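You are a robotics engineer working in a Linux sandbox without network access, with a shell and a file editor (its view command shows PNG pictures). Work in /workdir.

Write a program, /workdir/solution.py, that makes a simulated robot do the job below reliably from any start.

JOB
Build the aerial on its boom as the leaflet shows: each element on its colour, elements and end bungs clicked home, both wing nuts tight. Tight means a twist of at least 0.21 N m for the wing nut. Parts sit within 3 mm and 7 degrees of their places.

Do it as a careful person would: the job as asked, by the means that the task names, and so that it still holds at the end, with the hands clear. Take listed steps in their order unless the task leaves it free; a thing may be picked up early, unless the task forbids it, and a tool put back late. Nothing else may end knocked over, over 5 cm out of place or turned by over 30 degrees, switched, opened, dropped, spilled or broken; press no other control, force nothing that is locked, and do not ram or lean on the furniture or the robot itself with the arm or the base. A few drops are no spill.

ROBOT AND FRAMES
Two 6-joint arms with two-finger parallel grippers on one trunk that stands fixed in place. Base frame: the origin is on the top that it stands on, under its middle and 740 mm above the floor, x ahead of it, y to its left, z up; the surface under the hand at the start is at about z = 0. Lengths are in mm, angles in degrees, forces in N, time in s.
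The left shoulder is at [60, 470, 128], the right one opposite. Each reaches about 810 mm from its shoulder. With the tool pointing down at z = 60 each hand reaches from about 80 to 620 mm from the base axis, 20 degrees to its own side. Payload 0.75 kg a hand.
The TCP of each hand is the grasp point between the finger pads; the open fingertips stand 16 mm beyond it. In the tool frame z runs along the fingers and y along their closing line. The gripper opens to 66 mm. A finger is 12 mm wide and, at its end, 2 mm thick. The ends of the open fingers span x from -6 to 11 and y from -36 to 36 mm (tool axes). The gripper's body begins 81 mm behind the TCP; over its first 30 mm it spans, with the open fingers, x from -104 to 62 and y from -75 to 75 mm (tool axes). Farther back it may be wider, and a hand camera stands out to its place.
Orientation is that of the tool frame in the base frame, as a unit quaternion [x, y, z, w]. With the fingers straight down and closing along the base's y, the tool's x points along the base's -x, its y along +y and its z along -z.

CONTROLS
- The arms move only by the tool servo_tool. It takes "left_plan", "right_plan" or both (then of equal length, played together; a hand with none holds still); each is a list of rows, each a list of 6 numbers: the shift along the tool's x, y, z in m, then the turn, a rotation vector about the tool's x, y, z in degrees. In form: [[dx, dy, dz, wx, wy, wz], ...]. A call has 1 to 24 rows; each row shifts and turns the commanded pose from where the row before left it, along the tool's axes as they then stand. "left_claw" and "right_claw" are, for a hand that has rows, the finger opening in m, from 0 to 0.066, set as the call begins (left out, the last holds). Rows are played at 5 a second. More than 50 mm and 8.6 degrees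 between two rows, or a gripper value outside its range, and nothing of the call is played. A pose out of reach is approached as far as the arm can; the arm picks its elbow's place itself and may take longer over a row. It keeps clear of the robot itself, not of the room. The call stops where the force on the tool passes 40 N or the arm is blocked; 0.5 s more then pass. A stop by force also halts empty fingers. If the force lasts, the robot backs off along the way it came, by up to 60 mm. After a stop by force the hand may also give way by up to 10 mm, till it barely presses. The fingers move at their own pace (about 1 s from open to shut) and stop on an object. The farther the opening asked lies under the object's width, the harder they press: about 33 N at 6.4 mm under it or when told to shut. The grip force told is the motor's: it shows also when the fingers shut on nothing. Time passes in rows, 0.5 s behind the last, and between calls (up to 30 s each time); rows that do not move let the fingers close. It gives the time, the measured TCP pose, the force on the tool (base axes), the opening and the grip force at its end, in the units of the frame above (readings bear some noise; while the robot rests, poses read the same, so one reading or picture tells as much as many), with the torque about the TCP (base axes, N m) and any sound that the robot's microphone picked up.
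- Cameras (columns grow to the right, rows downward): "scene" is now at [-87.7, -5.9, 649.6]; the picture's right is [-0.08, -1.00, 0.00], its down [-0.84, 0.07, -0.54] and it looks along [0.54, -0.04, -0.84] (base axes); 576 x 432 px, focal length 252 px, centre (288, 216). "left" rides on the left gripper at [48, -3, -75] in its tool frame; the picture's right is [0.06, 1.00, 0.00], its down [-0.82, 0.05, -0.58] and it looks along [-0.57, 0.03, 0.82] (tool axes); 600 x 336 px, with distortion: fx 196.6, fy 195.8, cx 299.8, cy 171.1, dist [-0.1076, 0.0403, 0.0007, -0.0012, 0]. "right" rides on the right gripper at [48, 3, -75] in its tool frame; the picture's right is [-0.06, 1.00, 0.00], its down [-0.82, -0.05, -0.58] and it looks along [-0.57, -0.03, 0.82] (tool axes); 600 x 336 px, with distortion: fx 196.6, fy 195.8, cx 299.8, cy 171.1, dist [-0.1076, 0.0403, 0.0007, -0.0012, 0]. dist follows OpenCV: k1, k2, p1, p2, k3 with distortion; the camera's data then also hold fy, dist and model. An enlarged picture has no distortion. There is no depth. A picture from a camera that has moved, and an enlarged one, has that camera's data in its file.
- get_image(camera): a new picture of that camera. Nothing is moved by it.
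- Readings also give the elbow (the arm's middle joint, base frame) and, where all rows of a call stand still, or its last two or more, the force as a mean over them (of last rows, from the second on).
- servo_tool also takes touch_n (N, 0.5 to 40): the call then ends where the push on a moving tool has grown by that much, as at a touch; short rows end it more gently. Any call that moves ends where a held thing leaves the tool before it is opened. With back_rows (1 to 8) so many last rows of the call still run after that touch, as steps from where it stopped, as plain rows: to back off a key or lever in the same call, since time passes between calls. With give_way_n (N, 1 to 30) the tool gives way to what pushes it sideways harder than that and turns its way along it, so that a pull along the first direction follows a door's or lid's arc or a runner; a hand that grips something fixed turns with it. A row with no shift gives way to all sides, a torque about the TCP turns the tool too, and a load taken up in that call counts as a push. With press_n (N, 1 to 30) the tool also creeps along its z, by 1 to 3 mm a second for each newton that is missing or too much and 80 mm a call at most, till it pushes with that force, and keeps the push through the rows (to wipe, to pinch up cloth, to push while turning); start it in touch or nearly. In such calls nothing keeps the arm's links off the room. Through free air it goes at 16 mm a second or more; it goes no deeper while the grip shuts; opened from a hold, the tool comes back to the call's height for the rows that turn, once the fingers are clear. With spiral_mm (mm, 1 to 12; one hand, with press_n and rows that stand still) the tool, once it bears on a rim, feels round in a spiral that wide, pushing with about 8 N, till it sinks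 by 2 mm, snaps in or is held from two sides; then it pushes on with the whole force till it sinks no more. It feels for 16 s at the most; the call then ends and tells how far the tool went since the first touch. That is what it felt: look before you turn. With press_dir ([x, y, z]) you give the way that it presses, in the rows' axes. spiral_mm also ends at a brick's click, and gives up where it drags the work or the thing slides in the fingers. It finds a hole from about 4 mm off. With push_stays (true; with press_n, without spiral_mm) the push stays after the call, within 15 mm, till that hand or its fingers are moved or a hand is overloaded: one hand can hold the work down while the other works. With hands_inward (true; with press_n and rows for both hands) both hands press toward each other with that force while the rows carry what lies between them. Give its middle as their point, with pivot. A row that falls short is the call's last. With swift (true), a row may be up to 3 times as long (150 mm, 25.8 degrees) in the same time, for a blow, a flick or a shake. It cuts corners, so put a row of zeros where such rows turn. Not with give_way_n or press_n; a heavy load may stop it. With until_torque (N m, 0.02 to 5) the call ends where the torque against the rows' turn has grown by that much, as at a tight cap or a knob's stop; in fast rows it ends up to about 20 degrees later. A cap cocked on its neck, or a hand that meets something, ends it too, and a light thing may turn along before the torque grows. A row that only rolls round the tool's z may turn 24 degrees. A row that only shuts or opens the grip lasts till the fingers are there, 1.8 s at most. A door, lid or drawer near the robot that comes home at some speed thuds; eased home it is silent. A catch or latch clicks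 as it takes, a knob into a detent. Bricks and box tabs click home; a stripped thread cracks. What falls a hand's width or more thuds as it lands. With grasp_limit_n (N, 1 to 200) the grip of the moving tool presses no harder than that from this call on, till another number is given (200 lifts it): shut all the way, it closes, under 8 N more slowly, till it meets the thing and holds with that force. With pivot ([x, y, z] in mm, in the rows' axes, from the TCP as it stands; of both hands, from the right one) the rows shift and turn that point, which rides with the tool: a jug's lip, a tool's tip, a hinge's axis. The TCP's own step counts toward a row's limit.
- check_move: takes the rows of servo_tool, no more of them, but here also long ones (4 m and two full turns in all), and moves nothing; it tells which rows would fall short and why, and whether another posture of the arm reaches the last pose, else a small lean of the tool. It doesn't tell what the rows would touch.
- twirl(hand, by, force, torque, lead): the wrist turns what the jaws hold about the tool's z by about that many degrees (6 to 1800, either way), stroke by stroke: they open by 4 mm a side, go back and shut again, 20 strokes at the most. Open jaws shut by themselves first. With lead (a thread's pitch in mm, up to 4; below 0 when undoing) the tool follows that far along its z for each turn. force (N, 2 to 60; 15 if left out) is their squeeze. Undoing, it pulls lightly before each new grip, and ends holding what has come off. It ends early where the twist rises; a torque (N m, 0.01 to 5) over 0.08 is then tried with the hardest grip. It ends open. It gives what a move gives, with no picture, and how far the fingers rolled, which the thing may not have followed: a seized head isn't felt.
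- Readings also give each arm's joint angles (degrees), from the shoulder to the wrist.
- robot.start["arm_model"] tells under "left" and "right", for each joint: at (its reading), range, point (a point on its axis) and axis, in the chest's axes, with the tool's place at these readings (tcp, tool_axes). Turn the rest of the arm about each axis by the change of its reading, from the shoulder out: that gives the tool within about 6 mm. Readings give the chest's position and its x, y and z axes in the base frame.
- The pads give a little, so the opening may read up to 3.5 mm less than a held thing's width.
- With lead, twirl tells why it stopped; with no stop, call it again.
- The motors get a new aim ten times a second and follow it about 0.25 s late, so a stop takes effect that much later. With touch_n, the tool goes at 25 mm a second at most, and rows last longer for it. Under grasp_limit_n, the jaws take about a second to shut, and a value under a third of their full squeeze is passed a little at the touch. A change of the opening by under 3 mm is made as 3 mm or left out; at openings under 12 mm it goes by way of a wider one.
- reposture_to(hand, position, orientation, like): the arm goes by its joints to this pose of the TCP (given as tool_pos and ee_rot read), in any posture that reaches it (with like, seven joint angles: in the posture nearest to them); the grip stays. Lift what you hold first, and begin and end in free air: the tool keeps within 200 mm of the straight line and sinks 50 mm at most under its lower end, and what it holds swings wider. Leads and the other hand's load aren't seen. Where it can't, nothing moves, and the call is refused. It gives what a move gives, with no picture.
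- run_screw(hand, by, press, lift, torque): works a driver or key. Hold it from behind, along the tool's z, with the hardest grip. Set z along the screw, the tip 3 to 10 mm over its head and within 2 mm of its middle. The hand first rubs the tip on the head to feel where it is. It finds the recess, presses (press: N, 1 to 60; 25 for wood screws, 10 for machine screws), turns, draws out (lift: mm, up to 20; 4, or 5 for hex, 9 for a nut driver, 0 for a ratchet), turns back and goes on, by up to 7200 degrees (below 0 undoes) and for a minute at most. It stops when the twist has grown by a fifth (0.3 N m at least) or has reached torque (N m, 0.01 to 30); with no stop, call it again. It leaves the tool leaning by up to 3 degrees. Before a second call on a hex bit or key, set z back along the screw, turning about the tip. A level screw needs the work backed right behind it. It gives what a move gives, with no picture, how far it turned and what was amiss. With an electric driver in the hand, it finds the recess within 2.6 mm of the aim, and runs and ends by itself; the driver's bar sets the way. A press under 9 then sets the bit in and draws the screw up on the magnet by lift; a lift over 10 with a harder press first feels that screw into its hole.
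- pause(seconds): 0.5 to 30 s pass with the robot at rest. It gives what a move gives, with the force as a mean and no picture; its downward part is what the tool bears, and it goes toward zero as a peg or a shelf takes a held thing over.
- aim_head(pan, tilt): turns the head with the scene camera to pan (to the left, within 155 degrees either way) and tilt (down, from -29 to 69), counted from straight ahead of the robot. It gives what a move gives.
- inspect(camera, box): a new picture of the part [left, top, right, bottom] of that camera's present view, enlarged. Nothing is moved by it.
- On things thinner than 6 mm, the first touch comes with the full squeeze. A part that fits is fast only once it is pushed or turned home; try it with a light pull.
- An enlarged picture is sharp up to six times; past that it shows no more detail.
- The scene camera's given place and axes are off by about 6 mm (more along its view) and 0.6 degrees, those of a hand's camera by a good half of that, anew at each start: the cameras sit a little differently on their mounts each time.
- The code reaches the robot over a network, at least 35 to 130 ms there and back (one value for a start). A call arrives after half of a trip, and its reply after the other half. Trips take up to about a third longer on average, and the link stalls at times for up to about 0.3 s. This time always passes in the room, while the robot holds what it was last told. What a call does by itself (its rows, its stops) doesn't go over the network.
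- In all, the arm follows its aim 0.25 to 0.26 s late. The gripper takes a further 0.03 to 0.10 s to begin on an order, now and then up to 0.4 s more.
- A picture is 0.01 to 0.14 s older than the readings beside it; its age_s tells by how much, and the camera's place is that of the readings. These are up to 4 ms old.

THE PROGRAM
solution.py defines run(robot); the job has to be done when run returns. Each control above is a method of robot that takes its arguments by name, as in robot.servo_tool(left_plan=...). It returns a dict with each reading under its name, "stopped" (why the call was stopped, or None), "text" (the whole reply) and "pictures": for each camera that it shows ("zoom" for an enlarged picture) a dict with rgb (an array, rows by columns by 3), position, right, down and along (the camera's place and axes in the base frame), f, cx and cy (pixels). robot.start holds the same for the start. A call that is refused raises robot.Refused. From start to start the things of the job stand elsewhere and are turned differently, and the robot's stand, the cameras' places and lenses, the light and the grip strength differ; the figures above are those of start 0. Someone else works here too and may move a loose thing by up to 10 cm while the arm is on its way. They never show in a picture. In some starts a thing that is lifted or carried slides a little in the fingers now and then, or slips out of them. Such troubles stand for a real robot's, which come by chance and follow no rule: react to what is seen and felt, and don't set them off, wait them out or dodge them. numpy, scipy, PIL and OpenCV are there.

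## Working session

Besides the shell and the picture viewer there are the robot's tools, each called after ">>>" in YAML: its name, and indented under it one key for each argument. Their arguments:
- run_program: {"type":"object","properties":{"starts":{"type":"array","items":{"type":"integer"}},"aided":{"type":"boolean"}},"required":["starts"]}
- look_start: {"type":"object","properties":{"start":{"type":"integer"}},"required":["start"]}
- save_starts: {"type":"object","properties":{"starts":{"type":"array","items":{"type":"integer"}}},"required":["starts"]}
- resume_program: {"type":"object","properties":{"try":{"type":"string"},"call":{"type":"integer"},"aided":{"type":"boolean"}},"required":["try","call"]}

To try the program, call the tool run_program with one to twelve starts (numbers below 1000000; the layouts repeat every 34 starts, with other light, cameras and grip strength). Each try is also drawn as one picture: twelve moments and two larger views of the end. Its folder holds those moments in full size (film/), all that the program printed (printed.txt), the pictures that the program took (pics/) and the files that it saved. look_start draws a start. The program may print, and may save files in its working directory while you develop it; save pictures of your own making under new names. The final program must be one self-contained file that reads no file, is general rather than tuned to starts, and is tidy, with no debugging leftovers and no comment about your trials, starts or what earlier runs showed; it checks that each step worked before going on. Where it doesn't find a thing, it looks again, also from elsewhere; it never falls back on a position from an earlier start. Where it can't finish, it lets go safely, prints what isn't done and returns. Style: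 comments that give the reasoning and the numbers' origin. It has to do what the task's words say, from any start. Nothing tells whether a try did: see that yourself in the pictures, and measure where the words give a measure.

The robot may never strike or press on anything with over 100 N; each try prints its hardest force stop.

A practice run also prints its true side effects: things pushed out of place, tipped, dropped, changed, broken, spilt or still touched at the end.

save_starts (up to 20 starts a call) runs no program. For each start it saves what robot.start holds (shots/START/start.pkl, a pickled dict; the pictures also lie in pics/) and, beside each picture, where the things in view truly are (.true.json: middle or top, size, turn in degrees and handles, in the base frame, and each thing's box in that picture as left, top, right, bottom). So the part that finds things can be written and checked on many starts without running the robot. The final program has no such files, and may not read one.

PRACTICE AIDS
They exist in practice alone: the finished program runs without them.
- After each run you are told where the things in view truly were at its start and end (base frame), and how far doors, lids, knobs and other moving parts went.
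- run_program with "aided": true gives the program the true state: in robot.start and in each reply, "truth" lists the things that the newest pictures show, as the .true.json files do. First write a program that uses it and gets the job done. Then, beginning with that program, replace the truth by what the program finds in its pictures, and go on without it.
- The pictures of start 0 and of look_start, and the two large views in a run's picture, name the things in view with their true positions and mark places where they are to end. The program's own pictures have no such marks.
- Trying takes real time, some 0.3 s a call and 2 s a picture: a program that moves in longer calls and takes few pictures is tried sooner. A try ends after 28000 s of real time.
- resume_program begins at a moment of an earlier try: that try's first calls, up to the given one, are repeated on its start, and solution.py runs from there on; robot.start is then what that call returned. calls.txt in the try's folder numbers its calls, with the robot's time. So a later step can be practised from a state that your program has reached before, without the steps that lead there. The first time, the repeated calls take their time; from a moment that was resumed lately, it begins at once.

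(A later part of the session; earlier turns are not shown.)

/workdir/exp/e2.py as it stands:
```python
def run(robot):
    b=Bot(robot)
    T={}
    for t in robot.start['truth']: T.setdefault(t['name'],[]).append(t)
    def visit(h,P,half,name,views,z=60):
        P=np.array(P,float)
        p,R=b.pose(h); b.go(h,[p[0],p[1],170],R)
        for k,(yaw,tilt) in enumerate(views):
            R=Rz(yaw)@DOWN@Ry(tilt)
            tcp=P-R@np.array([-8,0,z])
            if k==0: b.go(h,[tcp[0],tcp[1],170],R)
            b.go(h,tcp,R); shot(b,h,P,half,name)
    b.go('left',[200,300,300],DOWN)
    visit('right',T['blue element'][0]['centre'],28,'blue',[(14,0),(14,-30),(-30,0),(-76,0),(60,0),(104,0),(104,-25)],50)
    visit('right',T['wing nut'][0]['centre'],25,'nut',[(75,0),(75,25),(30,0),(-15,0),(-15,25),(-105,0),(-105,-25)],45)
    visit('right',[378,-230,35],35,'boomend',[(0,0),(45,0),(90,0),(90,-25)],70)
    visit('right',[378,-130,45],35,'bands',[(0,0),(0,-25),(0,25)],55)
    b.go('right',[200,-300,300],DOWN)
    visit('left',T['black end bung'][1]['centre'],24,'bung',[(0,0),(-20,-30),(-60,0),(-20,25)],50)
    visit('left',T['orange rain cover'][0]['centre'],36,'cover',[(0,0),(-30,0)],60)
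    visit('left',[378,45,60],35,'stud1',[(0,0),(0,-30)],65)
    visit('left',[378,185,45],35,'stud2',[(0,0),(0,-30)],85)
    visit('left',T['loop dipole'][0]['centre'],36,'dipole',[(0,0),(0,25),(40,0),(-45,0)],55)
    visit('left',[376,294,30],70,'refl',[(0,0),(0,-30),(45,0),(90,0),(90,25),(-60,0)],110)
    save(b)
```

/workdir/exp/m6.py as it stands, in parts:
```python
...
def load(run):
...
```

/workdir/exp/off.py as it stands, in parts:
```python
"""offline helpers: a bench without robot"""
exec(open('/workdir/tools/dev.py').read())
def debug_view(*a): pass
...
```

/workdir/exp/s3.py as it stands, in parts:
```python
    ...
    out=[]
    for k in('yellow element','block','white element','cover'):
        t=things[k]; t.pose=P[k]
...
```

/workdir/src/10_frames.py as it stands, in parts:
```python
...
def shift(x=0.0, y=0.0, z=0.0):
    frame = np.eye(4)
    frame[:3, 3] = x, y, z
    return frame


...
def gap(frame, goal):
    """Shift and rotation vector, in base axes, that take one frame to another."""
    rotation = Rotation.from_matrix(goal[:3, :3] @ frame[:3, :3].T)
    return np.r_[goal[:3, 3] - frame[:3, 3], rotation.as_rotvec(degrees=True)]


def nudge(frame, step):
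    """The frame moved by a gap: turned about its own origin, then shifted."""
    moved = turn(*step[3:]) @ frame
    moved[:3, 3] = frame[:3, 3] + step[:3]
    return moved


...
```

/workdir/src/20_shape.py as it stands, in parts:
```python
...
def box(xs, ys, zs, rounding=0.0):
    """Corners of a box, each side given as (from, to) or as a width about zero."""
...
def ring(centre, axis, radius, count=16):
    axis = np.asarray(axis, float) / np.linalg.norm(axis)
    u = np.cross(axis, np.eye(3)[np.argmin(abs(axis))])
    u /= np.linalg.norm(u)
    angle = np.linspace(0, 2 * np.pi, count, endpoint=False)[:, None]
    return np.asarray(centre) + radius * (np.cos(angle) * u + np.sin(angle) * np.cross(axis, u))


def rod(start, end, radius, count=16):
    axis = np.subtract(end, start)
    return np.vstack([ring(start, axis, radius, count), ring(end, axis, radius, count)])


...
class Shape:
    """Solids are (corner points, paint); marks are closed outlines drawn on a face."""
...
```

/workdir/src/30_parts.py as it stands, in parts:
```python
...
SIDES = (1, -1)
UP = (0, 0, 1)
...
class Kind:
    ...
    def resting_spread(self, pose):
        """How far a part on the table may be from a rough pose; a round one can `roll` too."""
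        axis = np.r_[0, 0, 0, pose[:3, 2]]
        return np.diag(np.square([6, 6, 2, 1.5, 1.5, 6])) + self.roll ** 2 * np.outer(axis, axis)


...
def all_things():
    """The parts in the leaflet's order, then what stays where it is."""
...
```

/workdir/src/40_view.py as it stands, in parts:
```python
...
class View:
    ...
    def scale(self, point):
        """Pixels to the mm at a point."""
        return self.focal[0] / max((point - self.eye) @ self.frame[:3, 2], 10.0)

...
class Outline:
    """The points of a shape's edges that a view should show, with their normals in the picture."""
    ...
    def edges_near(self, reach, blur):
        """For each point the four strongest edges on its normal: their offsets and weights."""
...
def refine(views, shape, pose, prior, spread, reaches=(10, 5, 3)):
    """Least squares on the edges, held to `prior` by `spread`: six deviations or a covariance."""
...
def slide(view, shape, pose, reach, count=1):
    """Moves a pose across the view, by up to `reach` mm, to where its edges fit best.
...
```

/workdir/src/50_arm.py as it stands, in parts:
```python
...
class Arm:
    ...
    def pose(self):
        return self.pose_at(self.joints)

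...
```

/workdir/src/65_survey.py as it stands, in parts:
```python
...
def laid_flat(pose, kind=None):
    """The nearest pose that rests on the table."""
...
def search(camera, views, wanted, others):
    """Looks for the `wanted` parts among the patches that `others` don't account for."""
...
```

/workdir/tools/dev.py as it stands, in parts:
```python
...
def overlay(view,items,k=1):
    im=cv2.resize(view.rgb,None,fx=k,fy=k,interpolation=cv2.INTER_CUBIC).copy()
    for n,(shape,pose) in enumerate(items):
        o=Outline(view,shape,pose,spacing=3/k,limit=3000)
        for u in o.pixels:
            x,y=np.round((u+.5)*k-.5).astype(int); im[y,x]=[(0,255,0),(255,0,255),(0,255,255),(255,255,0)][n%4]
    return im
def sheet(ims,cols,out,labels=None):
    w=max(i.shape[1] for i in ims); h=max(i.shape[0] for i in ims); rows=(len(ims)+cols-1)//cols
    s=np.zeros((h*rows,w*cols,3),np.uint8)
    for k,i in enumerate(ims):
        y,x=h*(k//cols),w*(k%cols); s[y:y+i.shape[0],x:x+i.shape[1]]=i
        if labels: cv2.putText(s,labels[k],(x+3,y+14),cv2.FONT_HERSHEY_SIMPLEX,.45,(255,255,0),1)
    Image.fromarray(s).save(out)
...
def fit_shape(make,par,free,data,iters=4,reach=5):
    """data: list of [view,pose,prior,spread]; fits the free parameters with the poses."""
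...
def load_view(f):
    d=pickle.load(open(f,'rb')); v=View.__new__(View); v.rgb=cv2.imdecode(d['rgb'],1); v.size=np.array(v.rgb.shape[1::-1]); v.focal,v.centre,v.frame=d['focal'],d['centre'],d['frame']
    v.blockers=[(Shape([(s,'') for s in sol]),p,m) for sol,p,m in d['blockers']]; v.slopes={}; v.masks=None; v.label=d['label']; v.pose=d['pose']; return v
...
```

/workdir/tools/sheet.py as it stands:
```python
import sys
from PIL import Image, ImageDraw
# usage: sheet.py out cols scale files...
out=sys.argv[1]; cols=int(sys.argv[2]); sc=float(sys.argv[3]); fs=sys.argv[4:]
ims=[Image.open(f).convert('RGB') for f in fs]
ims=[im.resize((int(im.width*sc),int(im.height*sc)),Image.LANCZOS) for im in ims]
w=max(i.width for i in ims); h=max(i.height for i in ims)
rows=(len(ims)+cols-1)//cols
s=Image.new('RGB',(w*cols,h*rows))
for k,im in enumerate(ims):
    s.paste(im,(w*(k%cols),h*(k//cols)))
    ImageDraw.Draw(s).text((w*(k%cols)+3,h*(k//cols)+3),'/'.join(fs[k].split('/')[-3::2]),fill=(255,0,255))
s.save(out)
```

View /workdir/runs/036_start1/film.png

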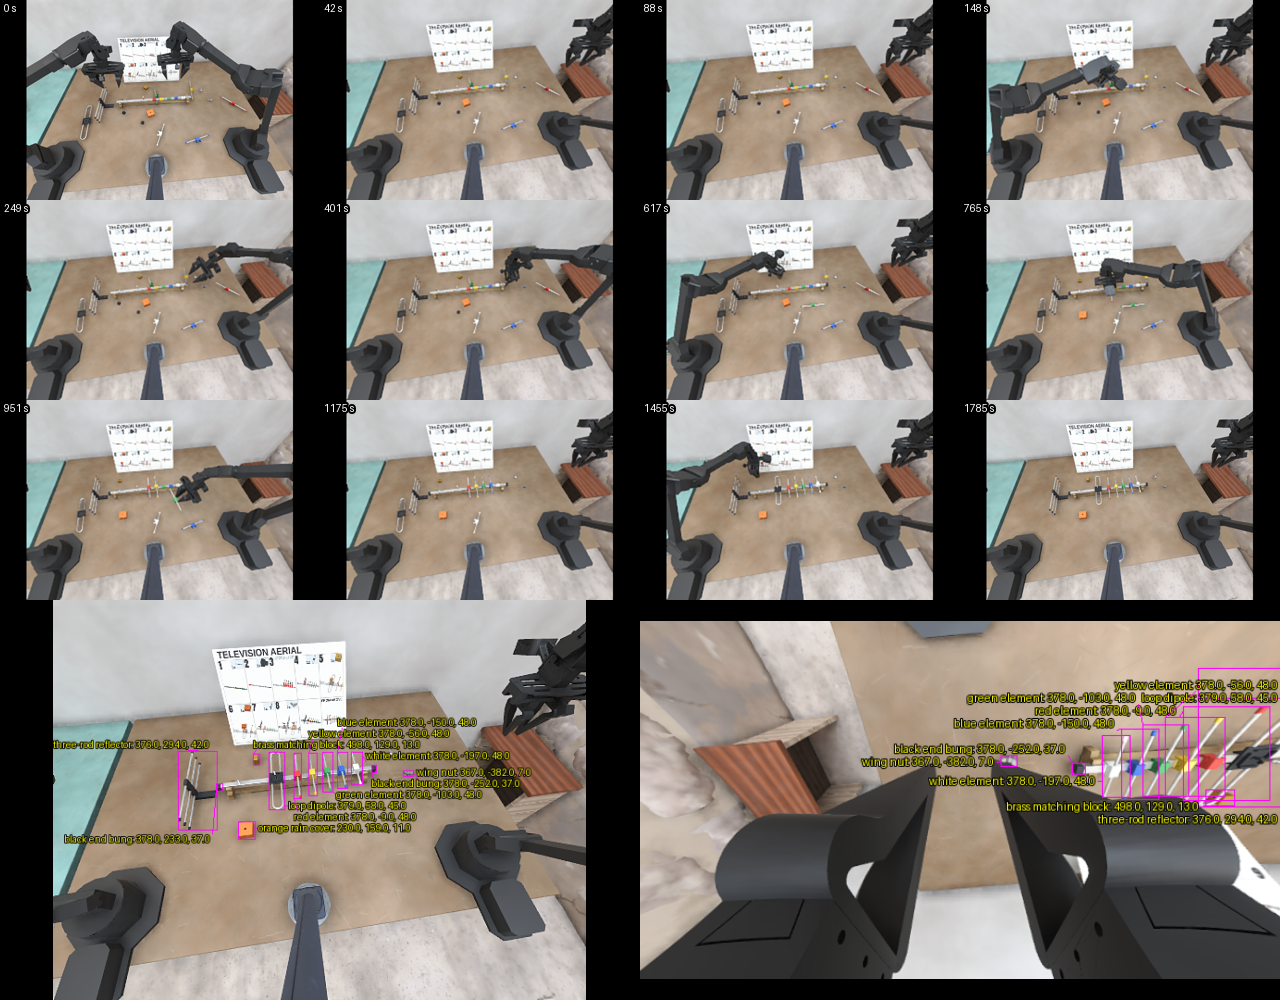

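```bash
cd /workdir && python3 tools/sheet.py /tmp/a.png 3 1 runs/036_start1/v{205,206,207,211,212,213,214,161,162}.jpg; sed -n 845,890p runs/036_start1/log.txt | cut -c1-260
```

```text
#845 [1188] servo_tool {'left_plan': 4} t=1450 p=[500.7 181.3  21.3] q=[ 32.9  40.8   0.   67.7   1.   71.3 -57.2] F=[ 0.  -0.2  0.4] T=[ 0.02 -0.04  0.  ] w=40.2 g=0 | 
#846 [1189] servo_tool {'left_claw': 0.0, 'left_plan': 7} t=1452 p=[500.3 181.6  21.4] q=[ 32.9  40.8   0.   67.6   1.   71.5 -57. ] F=[-1.25  0.77 -0.02] T=[-0.01 -0.05  0.03] w=24.8 g=33 | 
#847 [1191] servo_tool {'left_plan': 12} t=1455 p=[498.1 183.3  71.7] q=[ 32.8  38.3   0.   62.3   1.   80.5 -57. ] F=[-1.9  1.3 -2.5] T=[-0.03 -0.07 -0.01] w=24.8 g=33 | 
#848 [1192] inspect {'camera': 'left', 'box': [133, 65, 466, 251]} | 
#849 [1195] servo_tool {'left_plan': 24} t=1461 p=[341.9  51.9 117.6] q=[  56.2   30.3    0.    67.4   -0.4   81.1 -123.5] F=[ 1.5 -1.2 -0.3] T=[0.06 0.03 0.04] w=24.8 g=33 | 
#850 [1196] inspect {'camera': 'left', 'box': [133, 65, 466, 251]} | 
#851 [1196] inspect {'camera': 'left', 'box': [185, 15, 391, 131]} | 
#852 [1198] servo_tool {'left_plan': 7} t=1464 p=[371.7  52.3 114.6] q=[  52.7   34.     0.    61.5    1.4   83.  -127.2] F=[-1.7 -0.1  0.3] T=[0.02 0.05 0.01] w=24.8 g=33 | 
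#853 [1199] servo_tool {'left_plan': 6} t=1465 p=[372.5  52.3 104.8] q=[  52.6   34.6    0.    62.4    1.5   81.7 -127.2] F=[-0.4  2.1 -1.2] T=[-0.11 -0.08 -0.01] w=24.8 g=33 | 
#854 [1201] servo_tool {'left_plan': 4} t=1467 p=[372.3  52.8 104.6] q=[  52.6   34.7    0.    62.3    1.5   82.  -127.2] F=[-0.3 -1.5  5.8] T=[0.08 0.06 0.  ] w=24.8 g=33 | 
#855 [1202] servo_tool {'left_plan': 4} t=1468 p=[372.3  52.8 104.6] q=[  52.7   34.7    0.    62.3    1.4   82.  -127.2] F=[-0.6 -0.1  6.3] T=[-0.01 -0.01  0.03] w=24.8 g=34 | 
#856 [1203] servo_tool {'left_plan': 4} t=1469 p=[371.9  53.9 104.6] q=[  52.6   34.4    0.    62.9    1.4   81.6 -127.1] F=[-0.2 -2.4  6.7] T=[ 0.06 -0.02 -0.05] w=24.8 g=33 | 
#857 [1205] servo_tool {'left_plan': 4} t=1471 p=[372.2  53.7 104.5] q=[  52.6   34.9    0.    61.9    1.3   82.6 -127. ] F=[-3.   3.6  4.5] T=[-0.04 -0.08  0.03] w=24.8 g=33 | 
#858 [1207] servo_tool {'left_plan': 10} t=1473 p=[375.2  53.3 104.6] q=[  52.5   33.9    0.    63.7    1.1   80.  -127. ] F=[-0.4 -1.  19.1] T=[ 0.25  0.06 -0.02] w=24.8 g=33 | 
#859 [1210] servo_tool {'left_plan': 9} t=1476 p=[372.9  52.8 103.6] q=[  52.6   33.9    0.    63.8    1.4   80.1 -127.1] F=[-0.88  0.99 27.52] T=[ 0.25 -0.01  0.03] w=24.8 g=32 | 
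#860 [1212] servo_tool {'left_plan': 8} t=1478 p=[372.9  52.8 103.6] q=[  52.6   34.     0.    63.7    1.3   80.2 -127.2] F=[-1.    1.12 16.66] T=[ 0.12 -0.02  0.  ] w=24.8 g=33 | 
#861 [1214] servo_tool {'left_plan': 4} t=1479 p=[372.9  52.7 103.6] q=[  52.6   34.     0.    63.7    1.3   80.2 -127.2] F=[-0.89  1.01 16.3 ] T=[ 0.12 -0.02  0.  ] w=24.8 g=33 | 
#862 [1215] servo_tool {'left_plan': 4} t=1481 p=[372.8  52.6 103.6] q=[  52.6   34.7    0.    62.5    1.3   81.6 -127.2] F=[ 0.5 -0.5 13.3] T=[-0.07 -0.18  0.  ] w=24.8 g=33 | 
#863 [1217] servo_tool {'left_plan': 4} t=1482 p=[373.4  52.5 103.6] q=[  52.6   34.9    0.    62.1    1.4   81.9 -127.2] F=[-1.7  0.6 17.5] T=[ 0.19 -0.06 -0.02] w=24.8 g=33 | 
#864 [1219] servo_tool {'left_plan': 9} t=1484 p=[373.2  52.5 101. ] q=[  52.6   34.     0.    64.1    1.4   79.6 -127.2] F=[ 1.4 -2.2 25.3] T=[ 0.29 -0.05  0.01] w=24.8 g=33 | 
#865 [1222] servo_tool {'left_plan': 8} t=1487 p=[373.1  52.5 100.4] q=[  52.6   34.1    0.    64.2    1.4   79.5 -127.2] F=[ 0.48 -1.42 27.06] T=[ 0.04 -0.19 -0.02] w=24.8 g=33 | 
#866 [1224] servo_tool {'left_plan': 8} t=1489 p=[373.1  52.7 100.3] q=[  52.6   34.1    0.    64.1    1.3   79.7 -127.2] F=[ 0.34 -0.49 23.04] T=[ 0.28 -0.05 -0.02] w=24.8 g=33 | 
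#867 [1225] servo_tool {'left_plan': 4} t=1490 p=[373.1  52.6 100.3] q=[  52.6   34.1    0.    64.2    1.4   79.6 -127.2] F=[ 1.77 -2.31 25.5 ] T=[ 0.27 -0.04 -0.01] w=24.8 g=33 | 
#868 [1227] servo_tool {'left_plan': 4} t=1492 p=[370.8  52.7 100.7] q=[  52.8   34.9    0.    62.8    1.3   81.6 -127.2] F=[ 1.  -1.5 17.3] T=[ 0.   -0.17 -0.02] w=24.8 g=33 | 
#869 [1228] servo_tool {'left_plan': 4} t=1493 p=[372.5  52.7 100.4] q=[  52.8   34.9    0.    62.8    1.    81.3 -127.4] F=[ 1.8 -3.3 21. ] T=[-0.06 -0.26  0.01] w=24.8 g=33 | 
#870 [1231] servo_tool {'left_plan': 8} t=1495 p=[369.4  53.1  93. ] q=[  52.7   34.4    0.    65.     1.7   79.3 -127.2] F=[ 0.8 -1.3 19.6] T=[-0.01 -0.11 -0.02] w=24.8 g=33 | 
#871 [1234] servo_tool {'left_plan': 12} t=1498 p=[365.7  55.7  69.4] q=[  52.9   36.     0.    66.8    1.6   77.8 -127. ] F=[-6.7  4.5 31.6] T=[-0.13  0.01 -0.1 ] w=23.7 g=34 | 
#872 [1236] servo_tool {'left_plan': 7} t=1500 p=[366.1  55.   69.9] q=[  53.    35.9    0.    66.9    1.7   77.4 -127.1] F=[-1.4  2.4  6.9] T=[-0.16 -0.13 -0.06] w=23.7 g=32 STOP stopped in row 5 (left hand): the force on the tool passed its limit at 47 N (th
#873 [1237] pause {'seconds': 0.5} | 
#874 [1238] pause {'seconds': 0.5} | 
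#875 [1242] servo_tool {'left_plan': 24} t=1507 p=[498.1 149.4  65.4] q=[ 36.   42.5   0.   55.9   0.4  81.8 -54.5] F=[ 1.  -1.3  1. ] T=[0.09 0.03 0.  ] w=23.7 g=33 | 
#876 [1243] servo_tool {'left_plan': 2} t=1508 p=[497.6 149.7  65. ] q=[ 36.   42.5   0.   55.9   0.4  81.9 -54.2] F=[ 1.4  0.3 -0.1] T=[ 0.04  0.04 -0.02] w=23.7 g=34 | 
#877 [1243] inspect {'camera': 'left', 'box': [133, 65, 466, 251]} | 
#878 [1245] servo_tool {'left_plan': 9} t=1511 p=[499.1 150.8  23.1] q=[ 36.   44.4   0.   60.7  -0.1  74.7 -53.8] F=[ 2.4 -1.6  0.2] T=[0.07 0.1  0.03] w=23.7 g=33 | 
#879 [1246] servo_tool {'left_claw': 0.034, 'left_plan': 7} t=1513 p=[498.4 150.2  22.7] q=[ 36.   44.4   0.   60.8   0.2  74.6 -53.8] F=[-0.3   0.21  0.15] T=[-0.01 -0.02  0.  ] w=33.8 g=0 | 
#880 [1247] servo_tool {'left_plan': 8} t=1515 p=[497.6 151.4  60.2] q=[ 36.   43.    0.   56.1   0.   81.8 -53.9] F=[-1.9  1.1 -1. ] T=[-0.08 -0.1  -0.01] w=33.8 g=0 | 
#881 [1247] inspect {'camera': 'left', 'box': [220, 77, 384, 169]} | 
#882 [1250] servo_tool {'left_plan': 24} t=1521 p=[251.  469.  301.2] q=[ -2.7 -31.2   0.  104.7   3.  104.3  -3. ] F=[2.  0.4 1.8] T=[ 0.02 -0.1   0.01] w=33.8 g=0 | 
#883 [1251] servo_tool {'left_plan': 4} t=1522 p=[249.6 469.6 300.6] q=[ -2.9 -31.3   0.  104.9   3.  104.5  -3. ] F=[-0.4  0.3 -0.5] T=[ 0.01 -0.08  0.  ] w=33.8 g=0 | 
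#884 [1251] inspect {'camera': 'scene', 'box': [364, 180, 576, 338]} | 
#885 [1252] inspect {'camera': 'scene', 'box': [221, 202, 432, 360]} | 
#886 [1252] inspect {'camera': 'scene', 'box': [13, 218, 245, 393]} | 
#887 [1252] inspect {'camera': 'scene', 'box': [334, 97, 512, 230]} | 
#888 [1253] inspect {'camera': 'scene', 'box': [223, 116, 384, 237]} | 
#889 [1253] inspect {'camera': 'scene', 'box': [63, 125, 239, 257]} | 
#890 [1255] pause {'seconds': 0.5} | 
```

View /tmp/a.png

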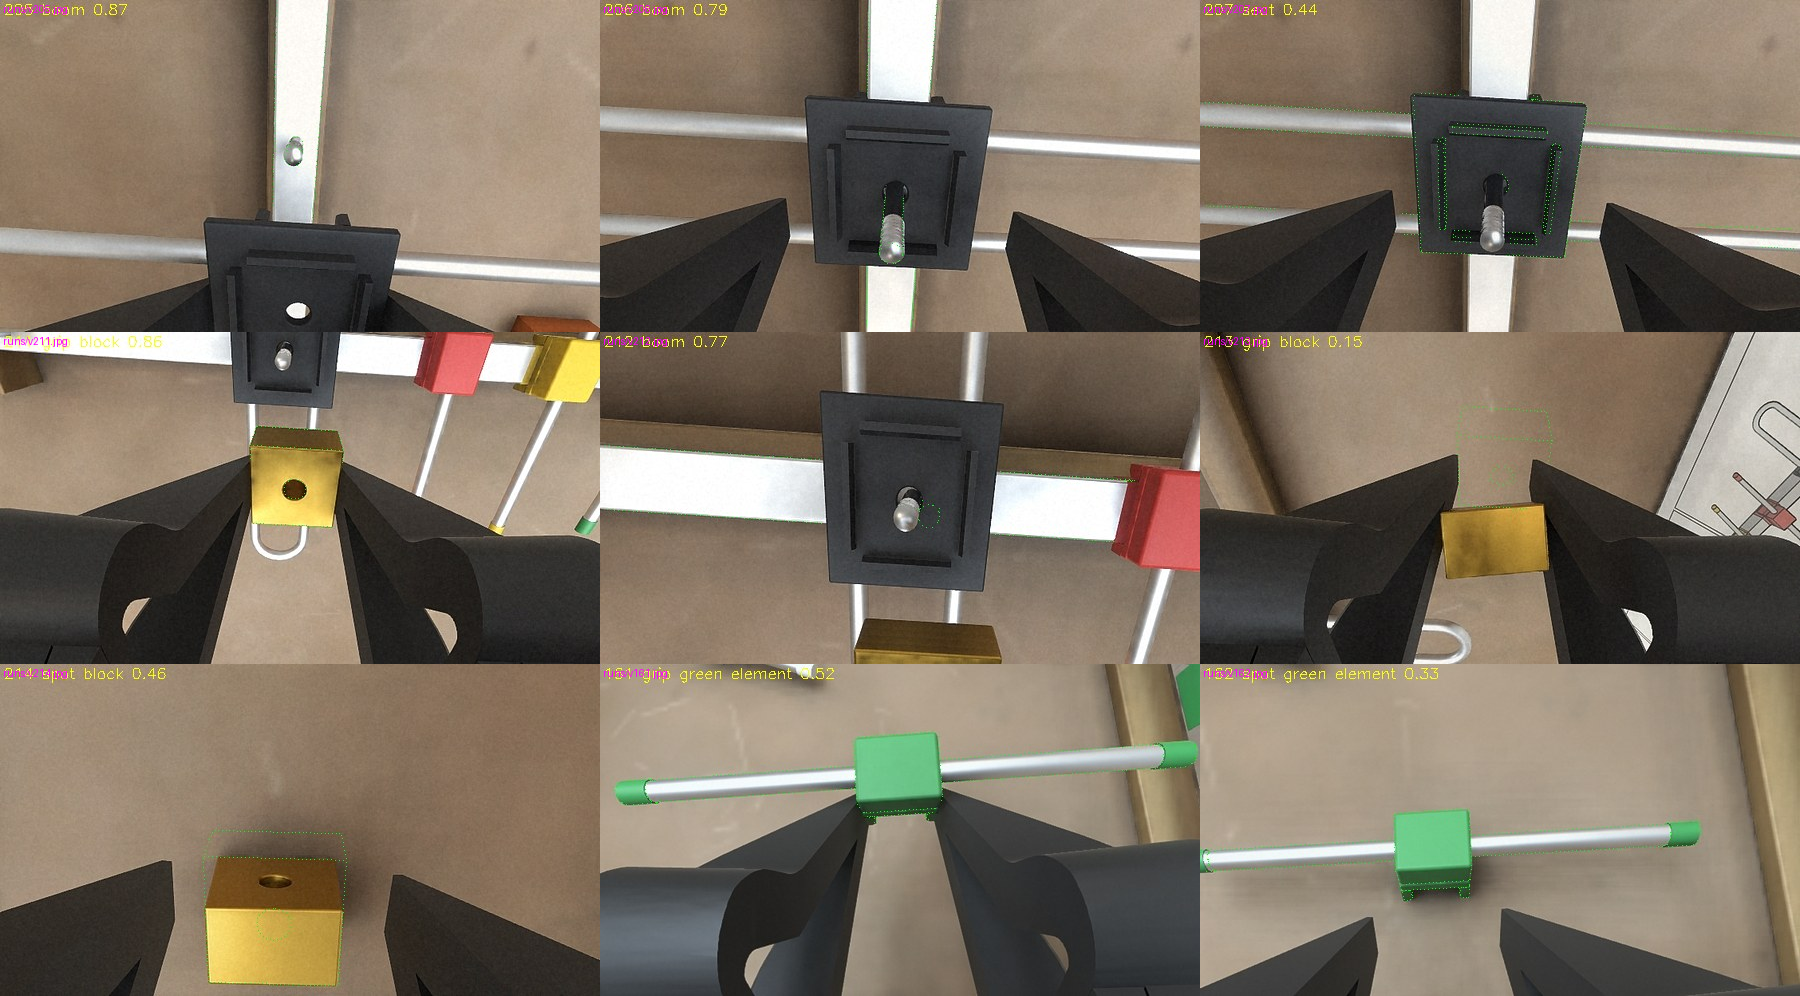

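```bash
cd /workdir && cat > /tmp/t.py <<'E'
exec(open('/workdir/tools/dev.py').read())
T=all_things()
ims=[]
for n,name in ((162,'green element'),(163,'green element'),(191,'white element'),(194,'white element'),(202,'dipole'),(173,'blue element')):
    v=load_view('runs/036_start1/v%d.pkl'%n); sh=T[name].shape
    o=Outline(v,sh,v.pose); off,w=o.edges_near(3,1.0); votes=(w*np.exp(-.5*(off/1.2)**2)).max(1)
    print(n,name,len(o),'glossy',o.glossy.sum(),votes[o.glossy].mean().round(2),'other',votes[~o.glossy].mean().round(2), 'w',w.max(1)[o.glossy].mean().round(2),w.max(1)[~o.glossy].mean().round(2))
    im=cv2.resize(v.rgb,None,fx=2,fy=2)
    for u,s in zip(o.pixels,votes): cv2.circle(im,tuple(np.round(u*2+.5).astype(int)),1,(int(255*(1-s)),int(255*s),255*0),-1)
    c=o.pixels.mean(0)*2; x0=int(np.clip(c[0]-400,0,400)); y0=int(np.clip(c[1]-170,0,330)); ims.append(im[y0:y0+340,x0:x0+800])
sheet(ims,2,'/tmp/a.png')
E
python3 /tmp/t.py
```

```text
162 green element 358 glossy 202 0.07 other 0.7 w 0.23 0.79
163 green element 227 glossy 128 0.21 other 0.46 w 0.42 0.64
191 white element 351 glossy 184 0.42 other 0.48 w 0.44 0.59
194 white element 204 glossy 106 0.38 other 0.53 w 0.44 0.66
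202 dipole 428 glossy 194 0.35 other 0.51 w 0.42 0.85
173 blue element 221 glossy 35 0.36 other 0.83 w 0.38 0.91
```

View /tmp/a.png

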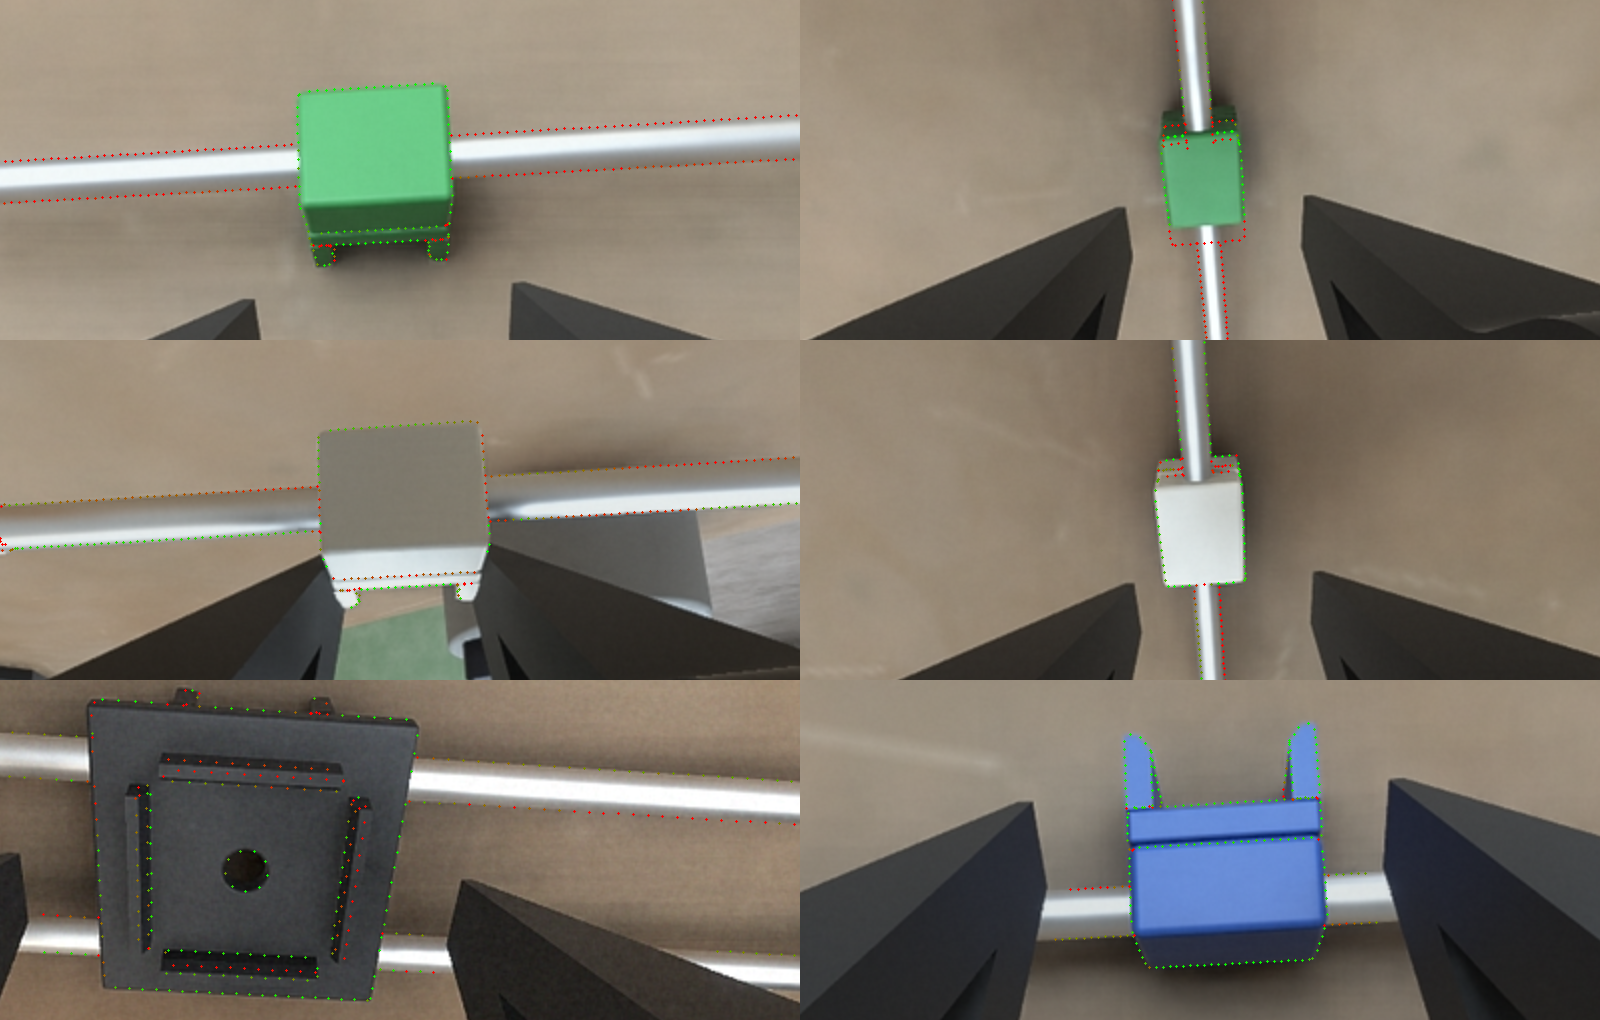

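```bash
cd /workdir && cat > /tmp/t.py <<'E'
exec(open('/workdir/tools/dev.py').read())
T=all_things()
v=load_view('runs/036_start1/v163.pkl'); p=T['green element']; sh=p.shape
print(v.scale(v.pose[:3,3]))
g=nudge(v.pose,-np.array([-3.7,0.12,0.88,-0.19,-0.79,0.84]))
for s,q in slide(v,sh,g,18,6):
    f=refine([v],sh,q,q,p.kind.resting_spread(q),(16,8,4,3)); f2=refine([v],sh,q,q,p.kind.resting_spread(q),(7,5,3,2))
    print(round(s,2),gap(g,q)[:3],round(f.support,2),gap(g,f.pose),round(f2.support,2),gap(g,f2.pose))
f=refine([v],sh,g,g,p.kind.resting_spread(g),(16,8,4,3)); print(f.support,gap(g,f.pose))
f=refine([v],sh,g,g,p.kind.resting_spread(g),(7,5,3,2)); print(f.support,gap(g,f.pose))
def dip(P):
    solids = [(box(P['w'], P['w2'], (P['z0'], P['z1']), 0.5), "black")]
    bend = np.radians(np.linspace(0, 180, 7))
    for s in SIDES:
        rib = (s * P['r0'], s * P['r1'])
        solids += [(box(P['w'], (s * P['k0'], s * P['k1']), (0, P['z0'])), "black"),
                   (box(P['rl'], rib, (P['z1'], P['rz'])), "black"), (box(rib, P['rl'], (P['z1'], P['rz'])), "black"),
                   (rod((s * P['a'], -97.5, P['az']), (s * P['a'], 97.5, P['az']), 3), "rod")]
        arc = np.c_[14.1 * np.cos(bend), s * (97.5 + 14.1 * np.sin(bend)), np.full(7, 10.4)]
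        solids += [(rod(a, b, 3, 12), "rod") for a, b in zip(arc, arc[1:])]
    return Shape(solids, [(ring((0, 0, P['z1']), UP, P['h']), UP)])
V=[load_view(f) for f in sorted(glob.glob('runs/0[23]*/v*.pkl')) if re.search('(spot|grip) dipole',pickle.load(open(f,'rb'))['label'])] if (re:=__import__('re')) else 0
V+=[load_view('runs/036_start1/v207.pkl')]
print(len(V),[x.label for x in V])
ims=[cv2.resize(x.rgb,None,fx=1.5,fy=1.5) for x in V[-6:]]
ims=[np.clip(255*(i/255.)**.55,0,255).astype(np.uint8) for i in ims]
sheet(ims,2,'/tmp/a.png')
E
python3 /tmp/t.py
```

```text
1.8784356105893816
0.52 [-3.27  0.32  2.17] 0.29 [-3.57  0.45  1.76  0.18 -0.06 -0.87] 0.33 [-3.7   0.13  0.87 -0.18 -0.8   0.83]
0.27 [ 0.39 -4.99 -0.46] 0.3 [-2.67  0.46 -0.17  0.27  0.28  0.1 ] 0.2 [ 0.04 -5.07 -0.54 -0.02  0.01 -0.12]
0.24 [13.57 -5.3  -9.17] 0.16 [19.   -4.13 -9.31  0.    0.03  0.95] 0.18 [11.98 -5.42 -9.5   0.02 -0.01 -0.17]
0.23 [ 9.48 -4.9  -6.45] 0.13 [10.26 -2.74 -6.46  0.01 -0.03 -1.  ] 0.19 [ 8.25 -5.31 -6.8   0.   -0.02 -0.13]
0.2 [14.6   6.48 -9.37] 0.23 [18.87  5.87 -9.76  0.02  0.02  1.15] 0.17 [14.61  4.98 -9.41  0.01 -0.    0.47]
0.15 [-15.03   7.43  10.22] 0.13 [-20.17   6.08  10.61   0.01  -0.06  -0.36] 0.11 [-15.11   7.56  10.03  -0.08   0.04  -2.26]
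0.3233681379116042 [-4.08  0.51 -0.33  0.23 -0.3  -0.76]
0.3647198367308501 [-0.18 -0.12 -0.49 -0.4   0.22  1.22]
15 ['spot dipole 0.45', 'spot dipole 0.44', 'grip dipole 0.51', 'grip dipole 0.42', 'spot dipole 0.43', 'spot dipole 0.48', 'spot dipole 0.44', 'grip dipole 0.46', 'grip dipole 0.37', 'spot dipole 0.44', 'spot dipole 0.47', 'spot dipole 0.45', 'grip dipole 0.50', 'grip dipole 0.52', 'seat 0.44']
```

View /tmp/a.png

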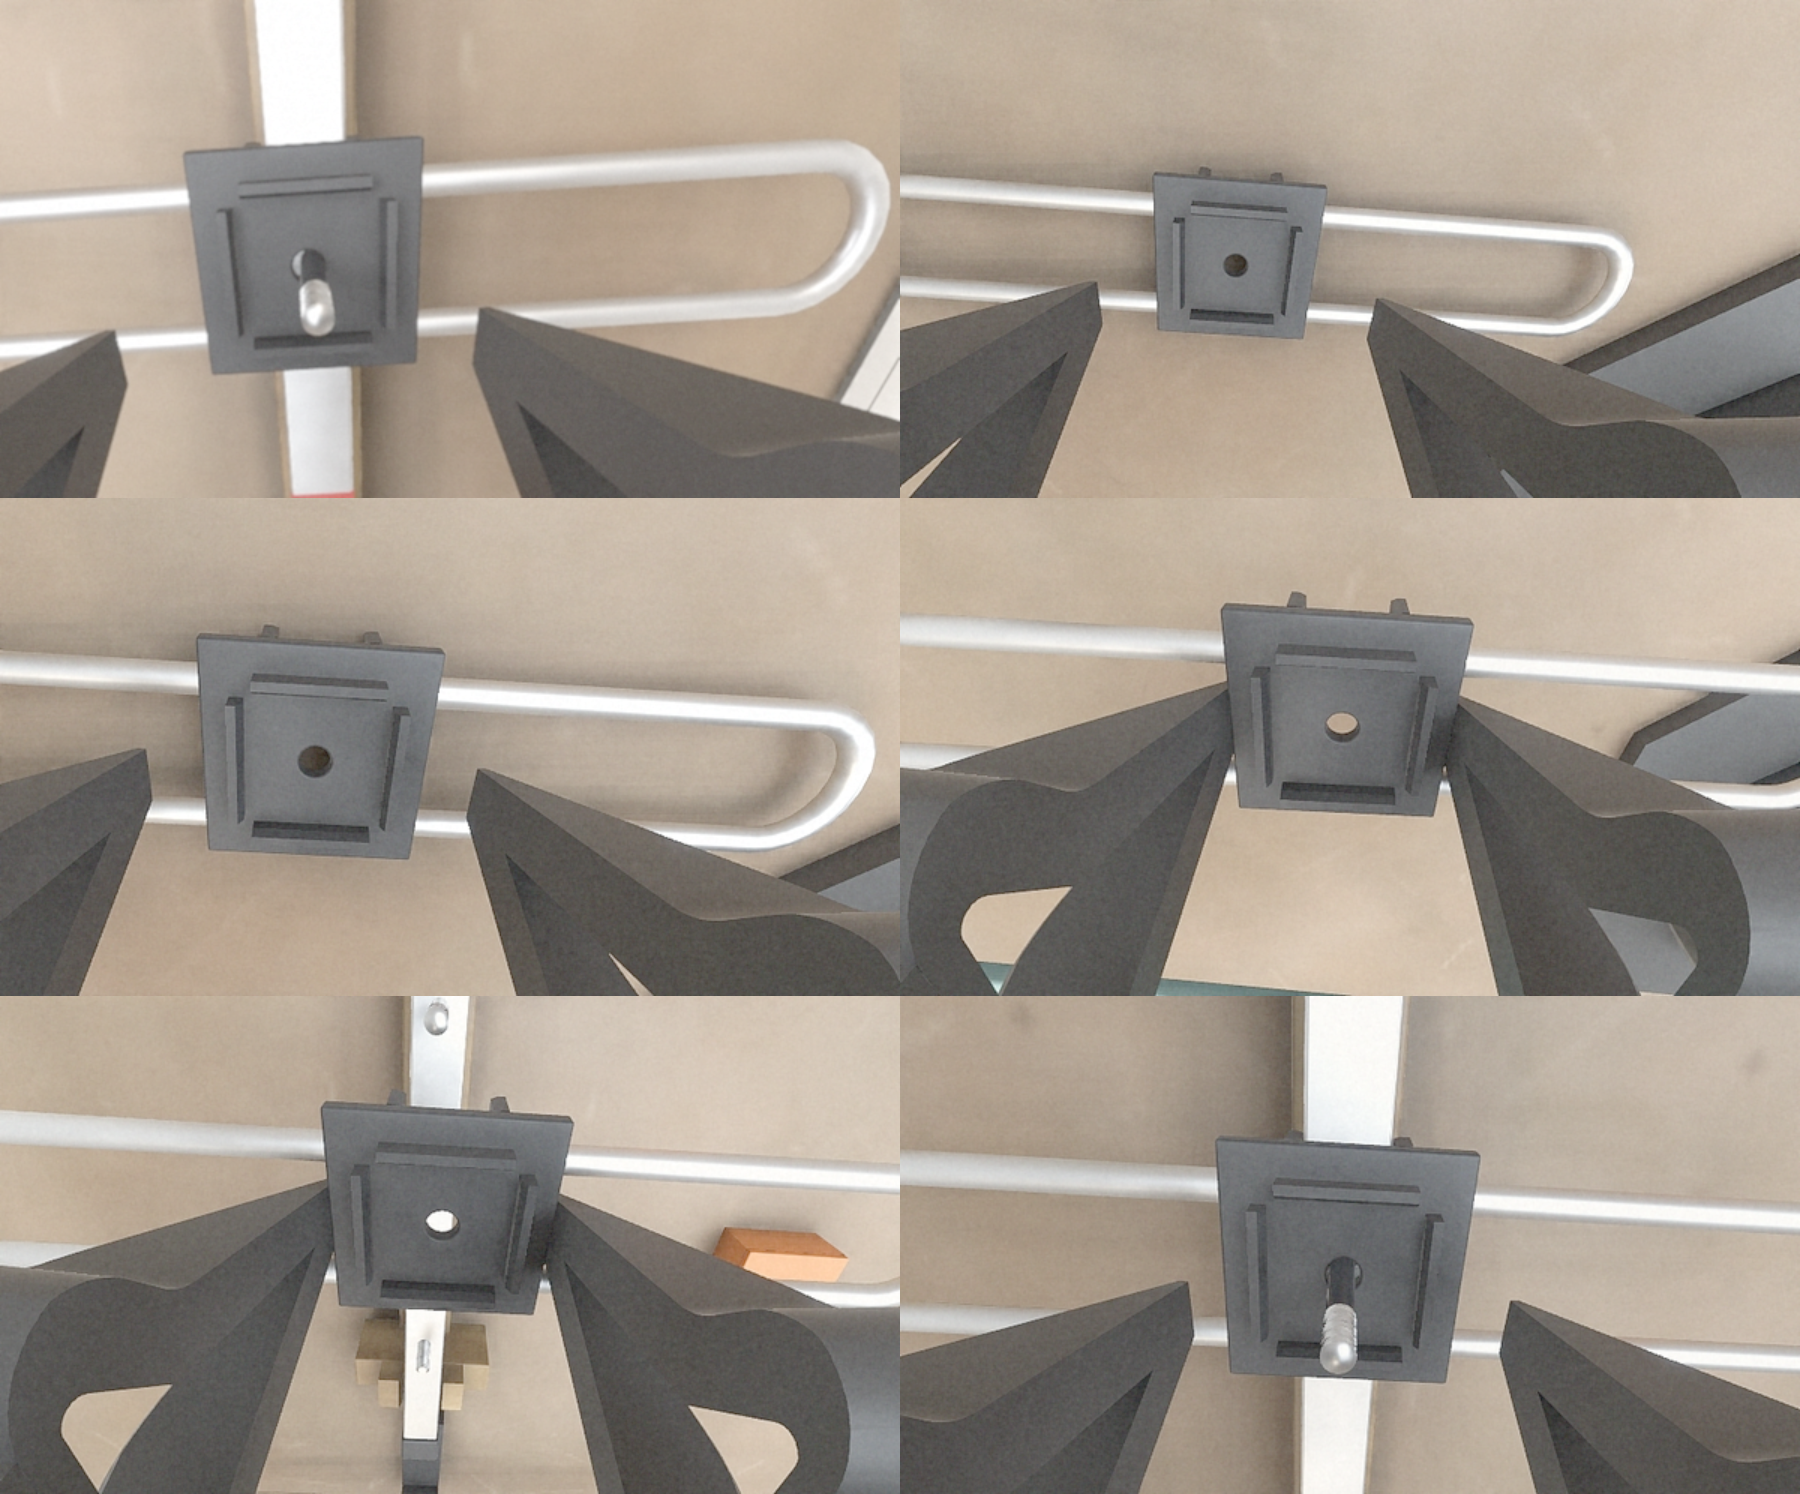

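```bash
cd /workdir && cat > exp/m9.py <<'E'
exec(open('/workdir/tools/dev.py').read())
import re
def dip(P):
    solids = [(box(P['w'], P['w2'], (P['z0'], 13.5), 0.3), "black")]
    bend = np.radians(np.linspace(0, 180, 7))
    for s in SIDES:
        rib = (s * P['r0'], s * P['r1'])
        solids += [(box(P['w'], (s * P['k0'], s * P['k1']), (P['kz'], P['z0'])), "black"),
                   (box(P['rl'], rib, (13.5, P['rz'])), "black"), (box(rib, P['rl'], (13.5, P['rz'])), "black"),
                   (rod((s * P['a'], -P['l'], P['az']), (s * P['a'], P['l'], P['az']), 3), "rod")]
        arc = np.c_[P['a'] * np.cos(bend), s * (P['l'] + P['a'] * np.sin(bend)), np.full(7, P['az'])]
        solids += [(rod(a, b, 3, 12), "rod") for a, b in zip(arc, arc[1:])]
    return Shape(solids, [(ring((0, 0, 13.5), UP, P['h']), UP)])
V=[load_view(f) for f in sorted(glob.glob('runs/0[23]*/v*.pkl')) if re.search('(spot|grip) dipole',pickle.load(open(f,'rb'))['label'])]+[load_view('runs/036_start1/v207.pkl')]
best=None
for r0,r1,rz in ((14.2,15.7,18),(13.6,15.6,16.5),(14,16,17),(13.5,15.5,17.5),(14,16,16.5)):
    P=dict(w=44,w2=44,z0=9.,r0=r0,r1=r1,k0=8.3,k1=10.3,kz=0.,rl=24,rz=rz,a=14.1,az=10.4,l=97.5,h=3.3)
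    data=[[v,laid_flat(v.pose)@shift(z=v.pose[2,3]) if 'grip' not in v.label else v.pose,None,(2,2,2,1,1,1)] for v in V]
    sh=fit_shape(dip,P,['w2','z0','r0','r1','k0','k1','kz','rl','rz','a','az','l','h'],data,iters=5,reach=4)
    print([gap(laid_flat(d[1]),d[1])[3:5].round(1).tolist() for d in data])
for v in V: v.rgb=np.clip(255*(v.rgb/255.)**.55,0,255).astype(np.uint8)
sheet([overlay(d[0],[(sh,d[1])],2)[100:600,200:1000] for d in data[-4:]],2,'/tmp/a.png')
E
python3 exp/m9.py
```

```text
{'w2': (45.13, 0.13), 'z0': (6.73, 0.36), 'r0': (14.17, 0.04), 'r1': (15.64, 0.06), 'k0': (8.71, 0.2), 'k1': (11.83, 0.18), 'kz': (-4.19, 0.63), 'rl': (25.05, 0.22), 'rz': (16.51, 0.15), 'a': (14.43, 0.05), 'az': (10.03, 0.14), 'l': (99.7, 0.41), 'h': (3.46, 0.09)} [0.5  0.54 0.56 0.49 0.52 0.54 0.52 0.5  0.38 0.5  0.54 0.54 0.54 0.56 0.51]
[[3.3, -1.6], [1.2, -0.4], [1.4, 0.6], [-0.8, 0.3], [0.8, -1.5], [-1.2, 2.4], [-1.0, 1.7], [-0.9, 2.3], [-4.8, -0.0], [-1.0, 0.1], [1.1, 0.2], [0.7, -0.0], [1.6, -0.2], [-1.4, -0.3], [0.9, 0.1]]
{'w2': (45.18, 0.13), 'z0': (6.97, 0.37), 'r0': (14.22, 0.04), 'r1': (15.78, 0.05), 'k0': (8.72, 0.2), 'k1': (11.86, 0.18), 'kz': (-4.34, 0.64), 'rl': (25.13, 0.22), 'rz': (16.06, 0.14), 'a': (14.37, 0.05), 'az': (10.19, 0.14), 'l': (100.46, 0.42), 'h': (3.46, 0.08)} [0.5  0.54 0.58 0.51 0.51 0.55 0.52 0.51 0.48 0.48 0.55 0.55 0.56 0.58 0.54]
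[[1.7, -1.4], [1.9, -0.9], [1.7, 0.2], [-0.3, -0.0], [1.7, -0.8], [-1.0, 2.9], [-0.8, 2.1], [-1.0, 2.2], [-0.4, -0.1], [-1.3, 0.5], [1.8, -0.1], [2.0, -0.2], [1.4, -0.3], [-1.5, -0.4], [2.4, -0.2]]
{'w2': (45.17, 0.13), 'z0': (7.4, 0.37), 'r0': (14.19, 0.04), 'r1': (15.83, 0.06), 'k0': (8.69, 0.21), 'k1': (11.84, 0.18), 'kz': (-4.12, 0.65), 'rl': (25.03, 0.21), 'rz': (16.43, 0.14), 'a': (14.32, 0.05), 'az': (10.32, 0.14), 'l': (99.84, 0.42), 'h': (3.44, 0.08)} [0.48 0.54 0.59 0.51 0.52 0.54 0.51 0.51 0.38 0.47 0.54 0.53 0.56 0.58 0.53]
[[2.5, -1.6], [2.1, -1.0], [2.0, 0.1], [0.0, -0.7], [1.4, -2.8], [-1.1, 2.7], [-1.3, 2.7], [-1.0, 2.4], [-3.6, 0.1], [-1.2, 0.3], [2.6, 0.2], [2.3, 0.0], [1.6, -0.3], [-1.4, -0.4], [2.8, 0.0]]
{'w2': (45.22, 0.13), 'z0': (6.73, 0.36), 'r0': (14.21, 0.04), 'r1': (15.74, 0.06), 'k0': (8.76, 0.2), 'k1': (11.88, 0.18), 'kz': (-4.45, 0.63), 'rl': (25.13, 0.22), 'rz': (16.19, 0.14), 'a': (14.41, 0.05), 'az': (10.12, 0.14), 'l': (100.08, 0.42), 'h': (3.47, 0.08)} [0.5  0.54 0.57 0.5  0.52 0.54 0.53 0.51 0.48 0.5  0.54 0.53 0.55 0.58 0.53]
[[2.0, -1.3], [1.6, -0.6], [1.6, 0.4], [-0.4, 0.2], [0.6, -1.6], [-1.3, 2.7], [-0.8, 1.8], [-1.0, 2.3], [-0.7, 0.1], [-1.3, 0.3], [1.5, -0.0], [0.9, -0.1], [1.6, -0.2], [-1.4, -0.3], [2.5, -0.2]]
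{'w2': (45.19, 0.13), 'z0': (7.32, 0.37), 'r0': (14.2, 0.04), 'r1': (15.81, 0.05), 'k0': (8.7, 0.21), 'k1': (11.84, 0.18), 'kz': (-4.13, 0.65), 'rl': (25.06, 0.22), 'rz': (16.33, 0.14), 'a': (14.33, 0.05), 'az': (10.32, 0.14), 'l': (99.88, 0.42), 'h': (3.45, 0.08)} [0.49 0.54 0.58 0.51 0.52 0.55 0.52 0.51 0.38 0.48 0.55 0.53 0.56 0.59 0.53]
[[2.9, -1.7], [2.1, -1.0], [2.0, 0.1], [-0.0, -0.4], [1.5, -2.9], [-1.3, 3.0], [-1.3, 2.8], [-1.0, 2.3], [-3.5, 0.1], [-1.3, 0.3], [2.4, 0.1], [2.4, 0.1], [1.6, -0.3], [-1.4, -0.4], [2.8, -0.1]]
```

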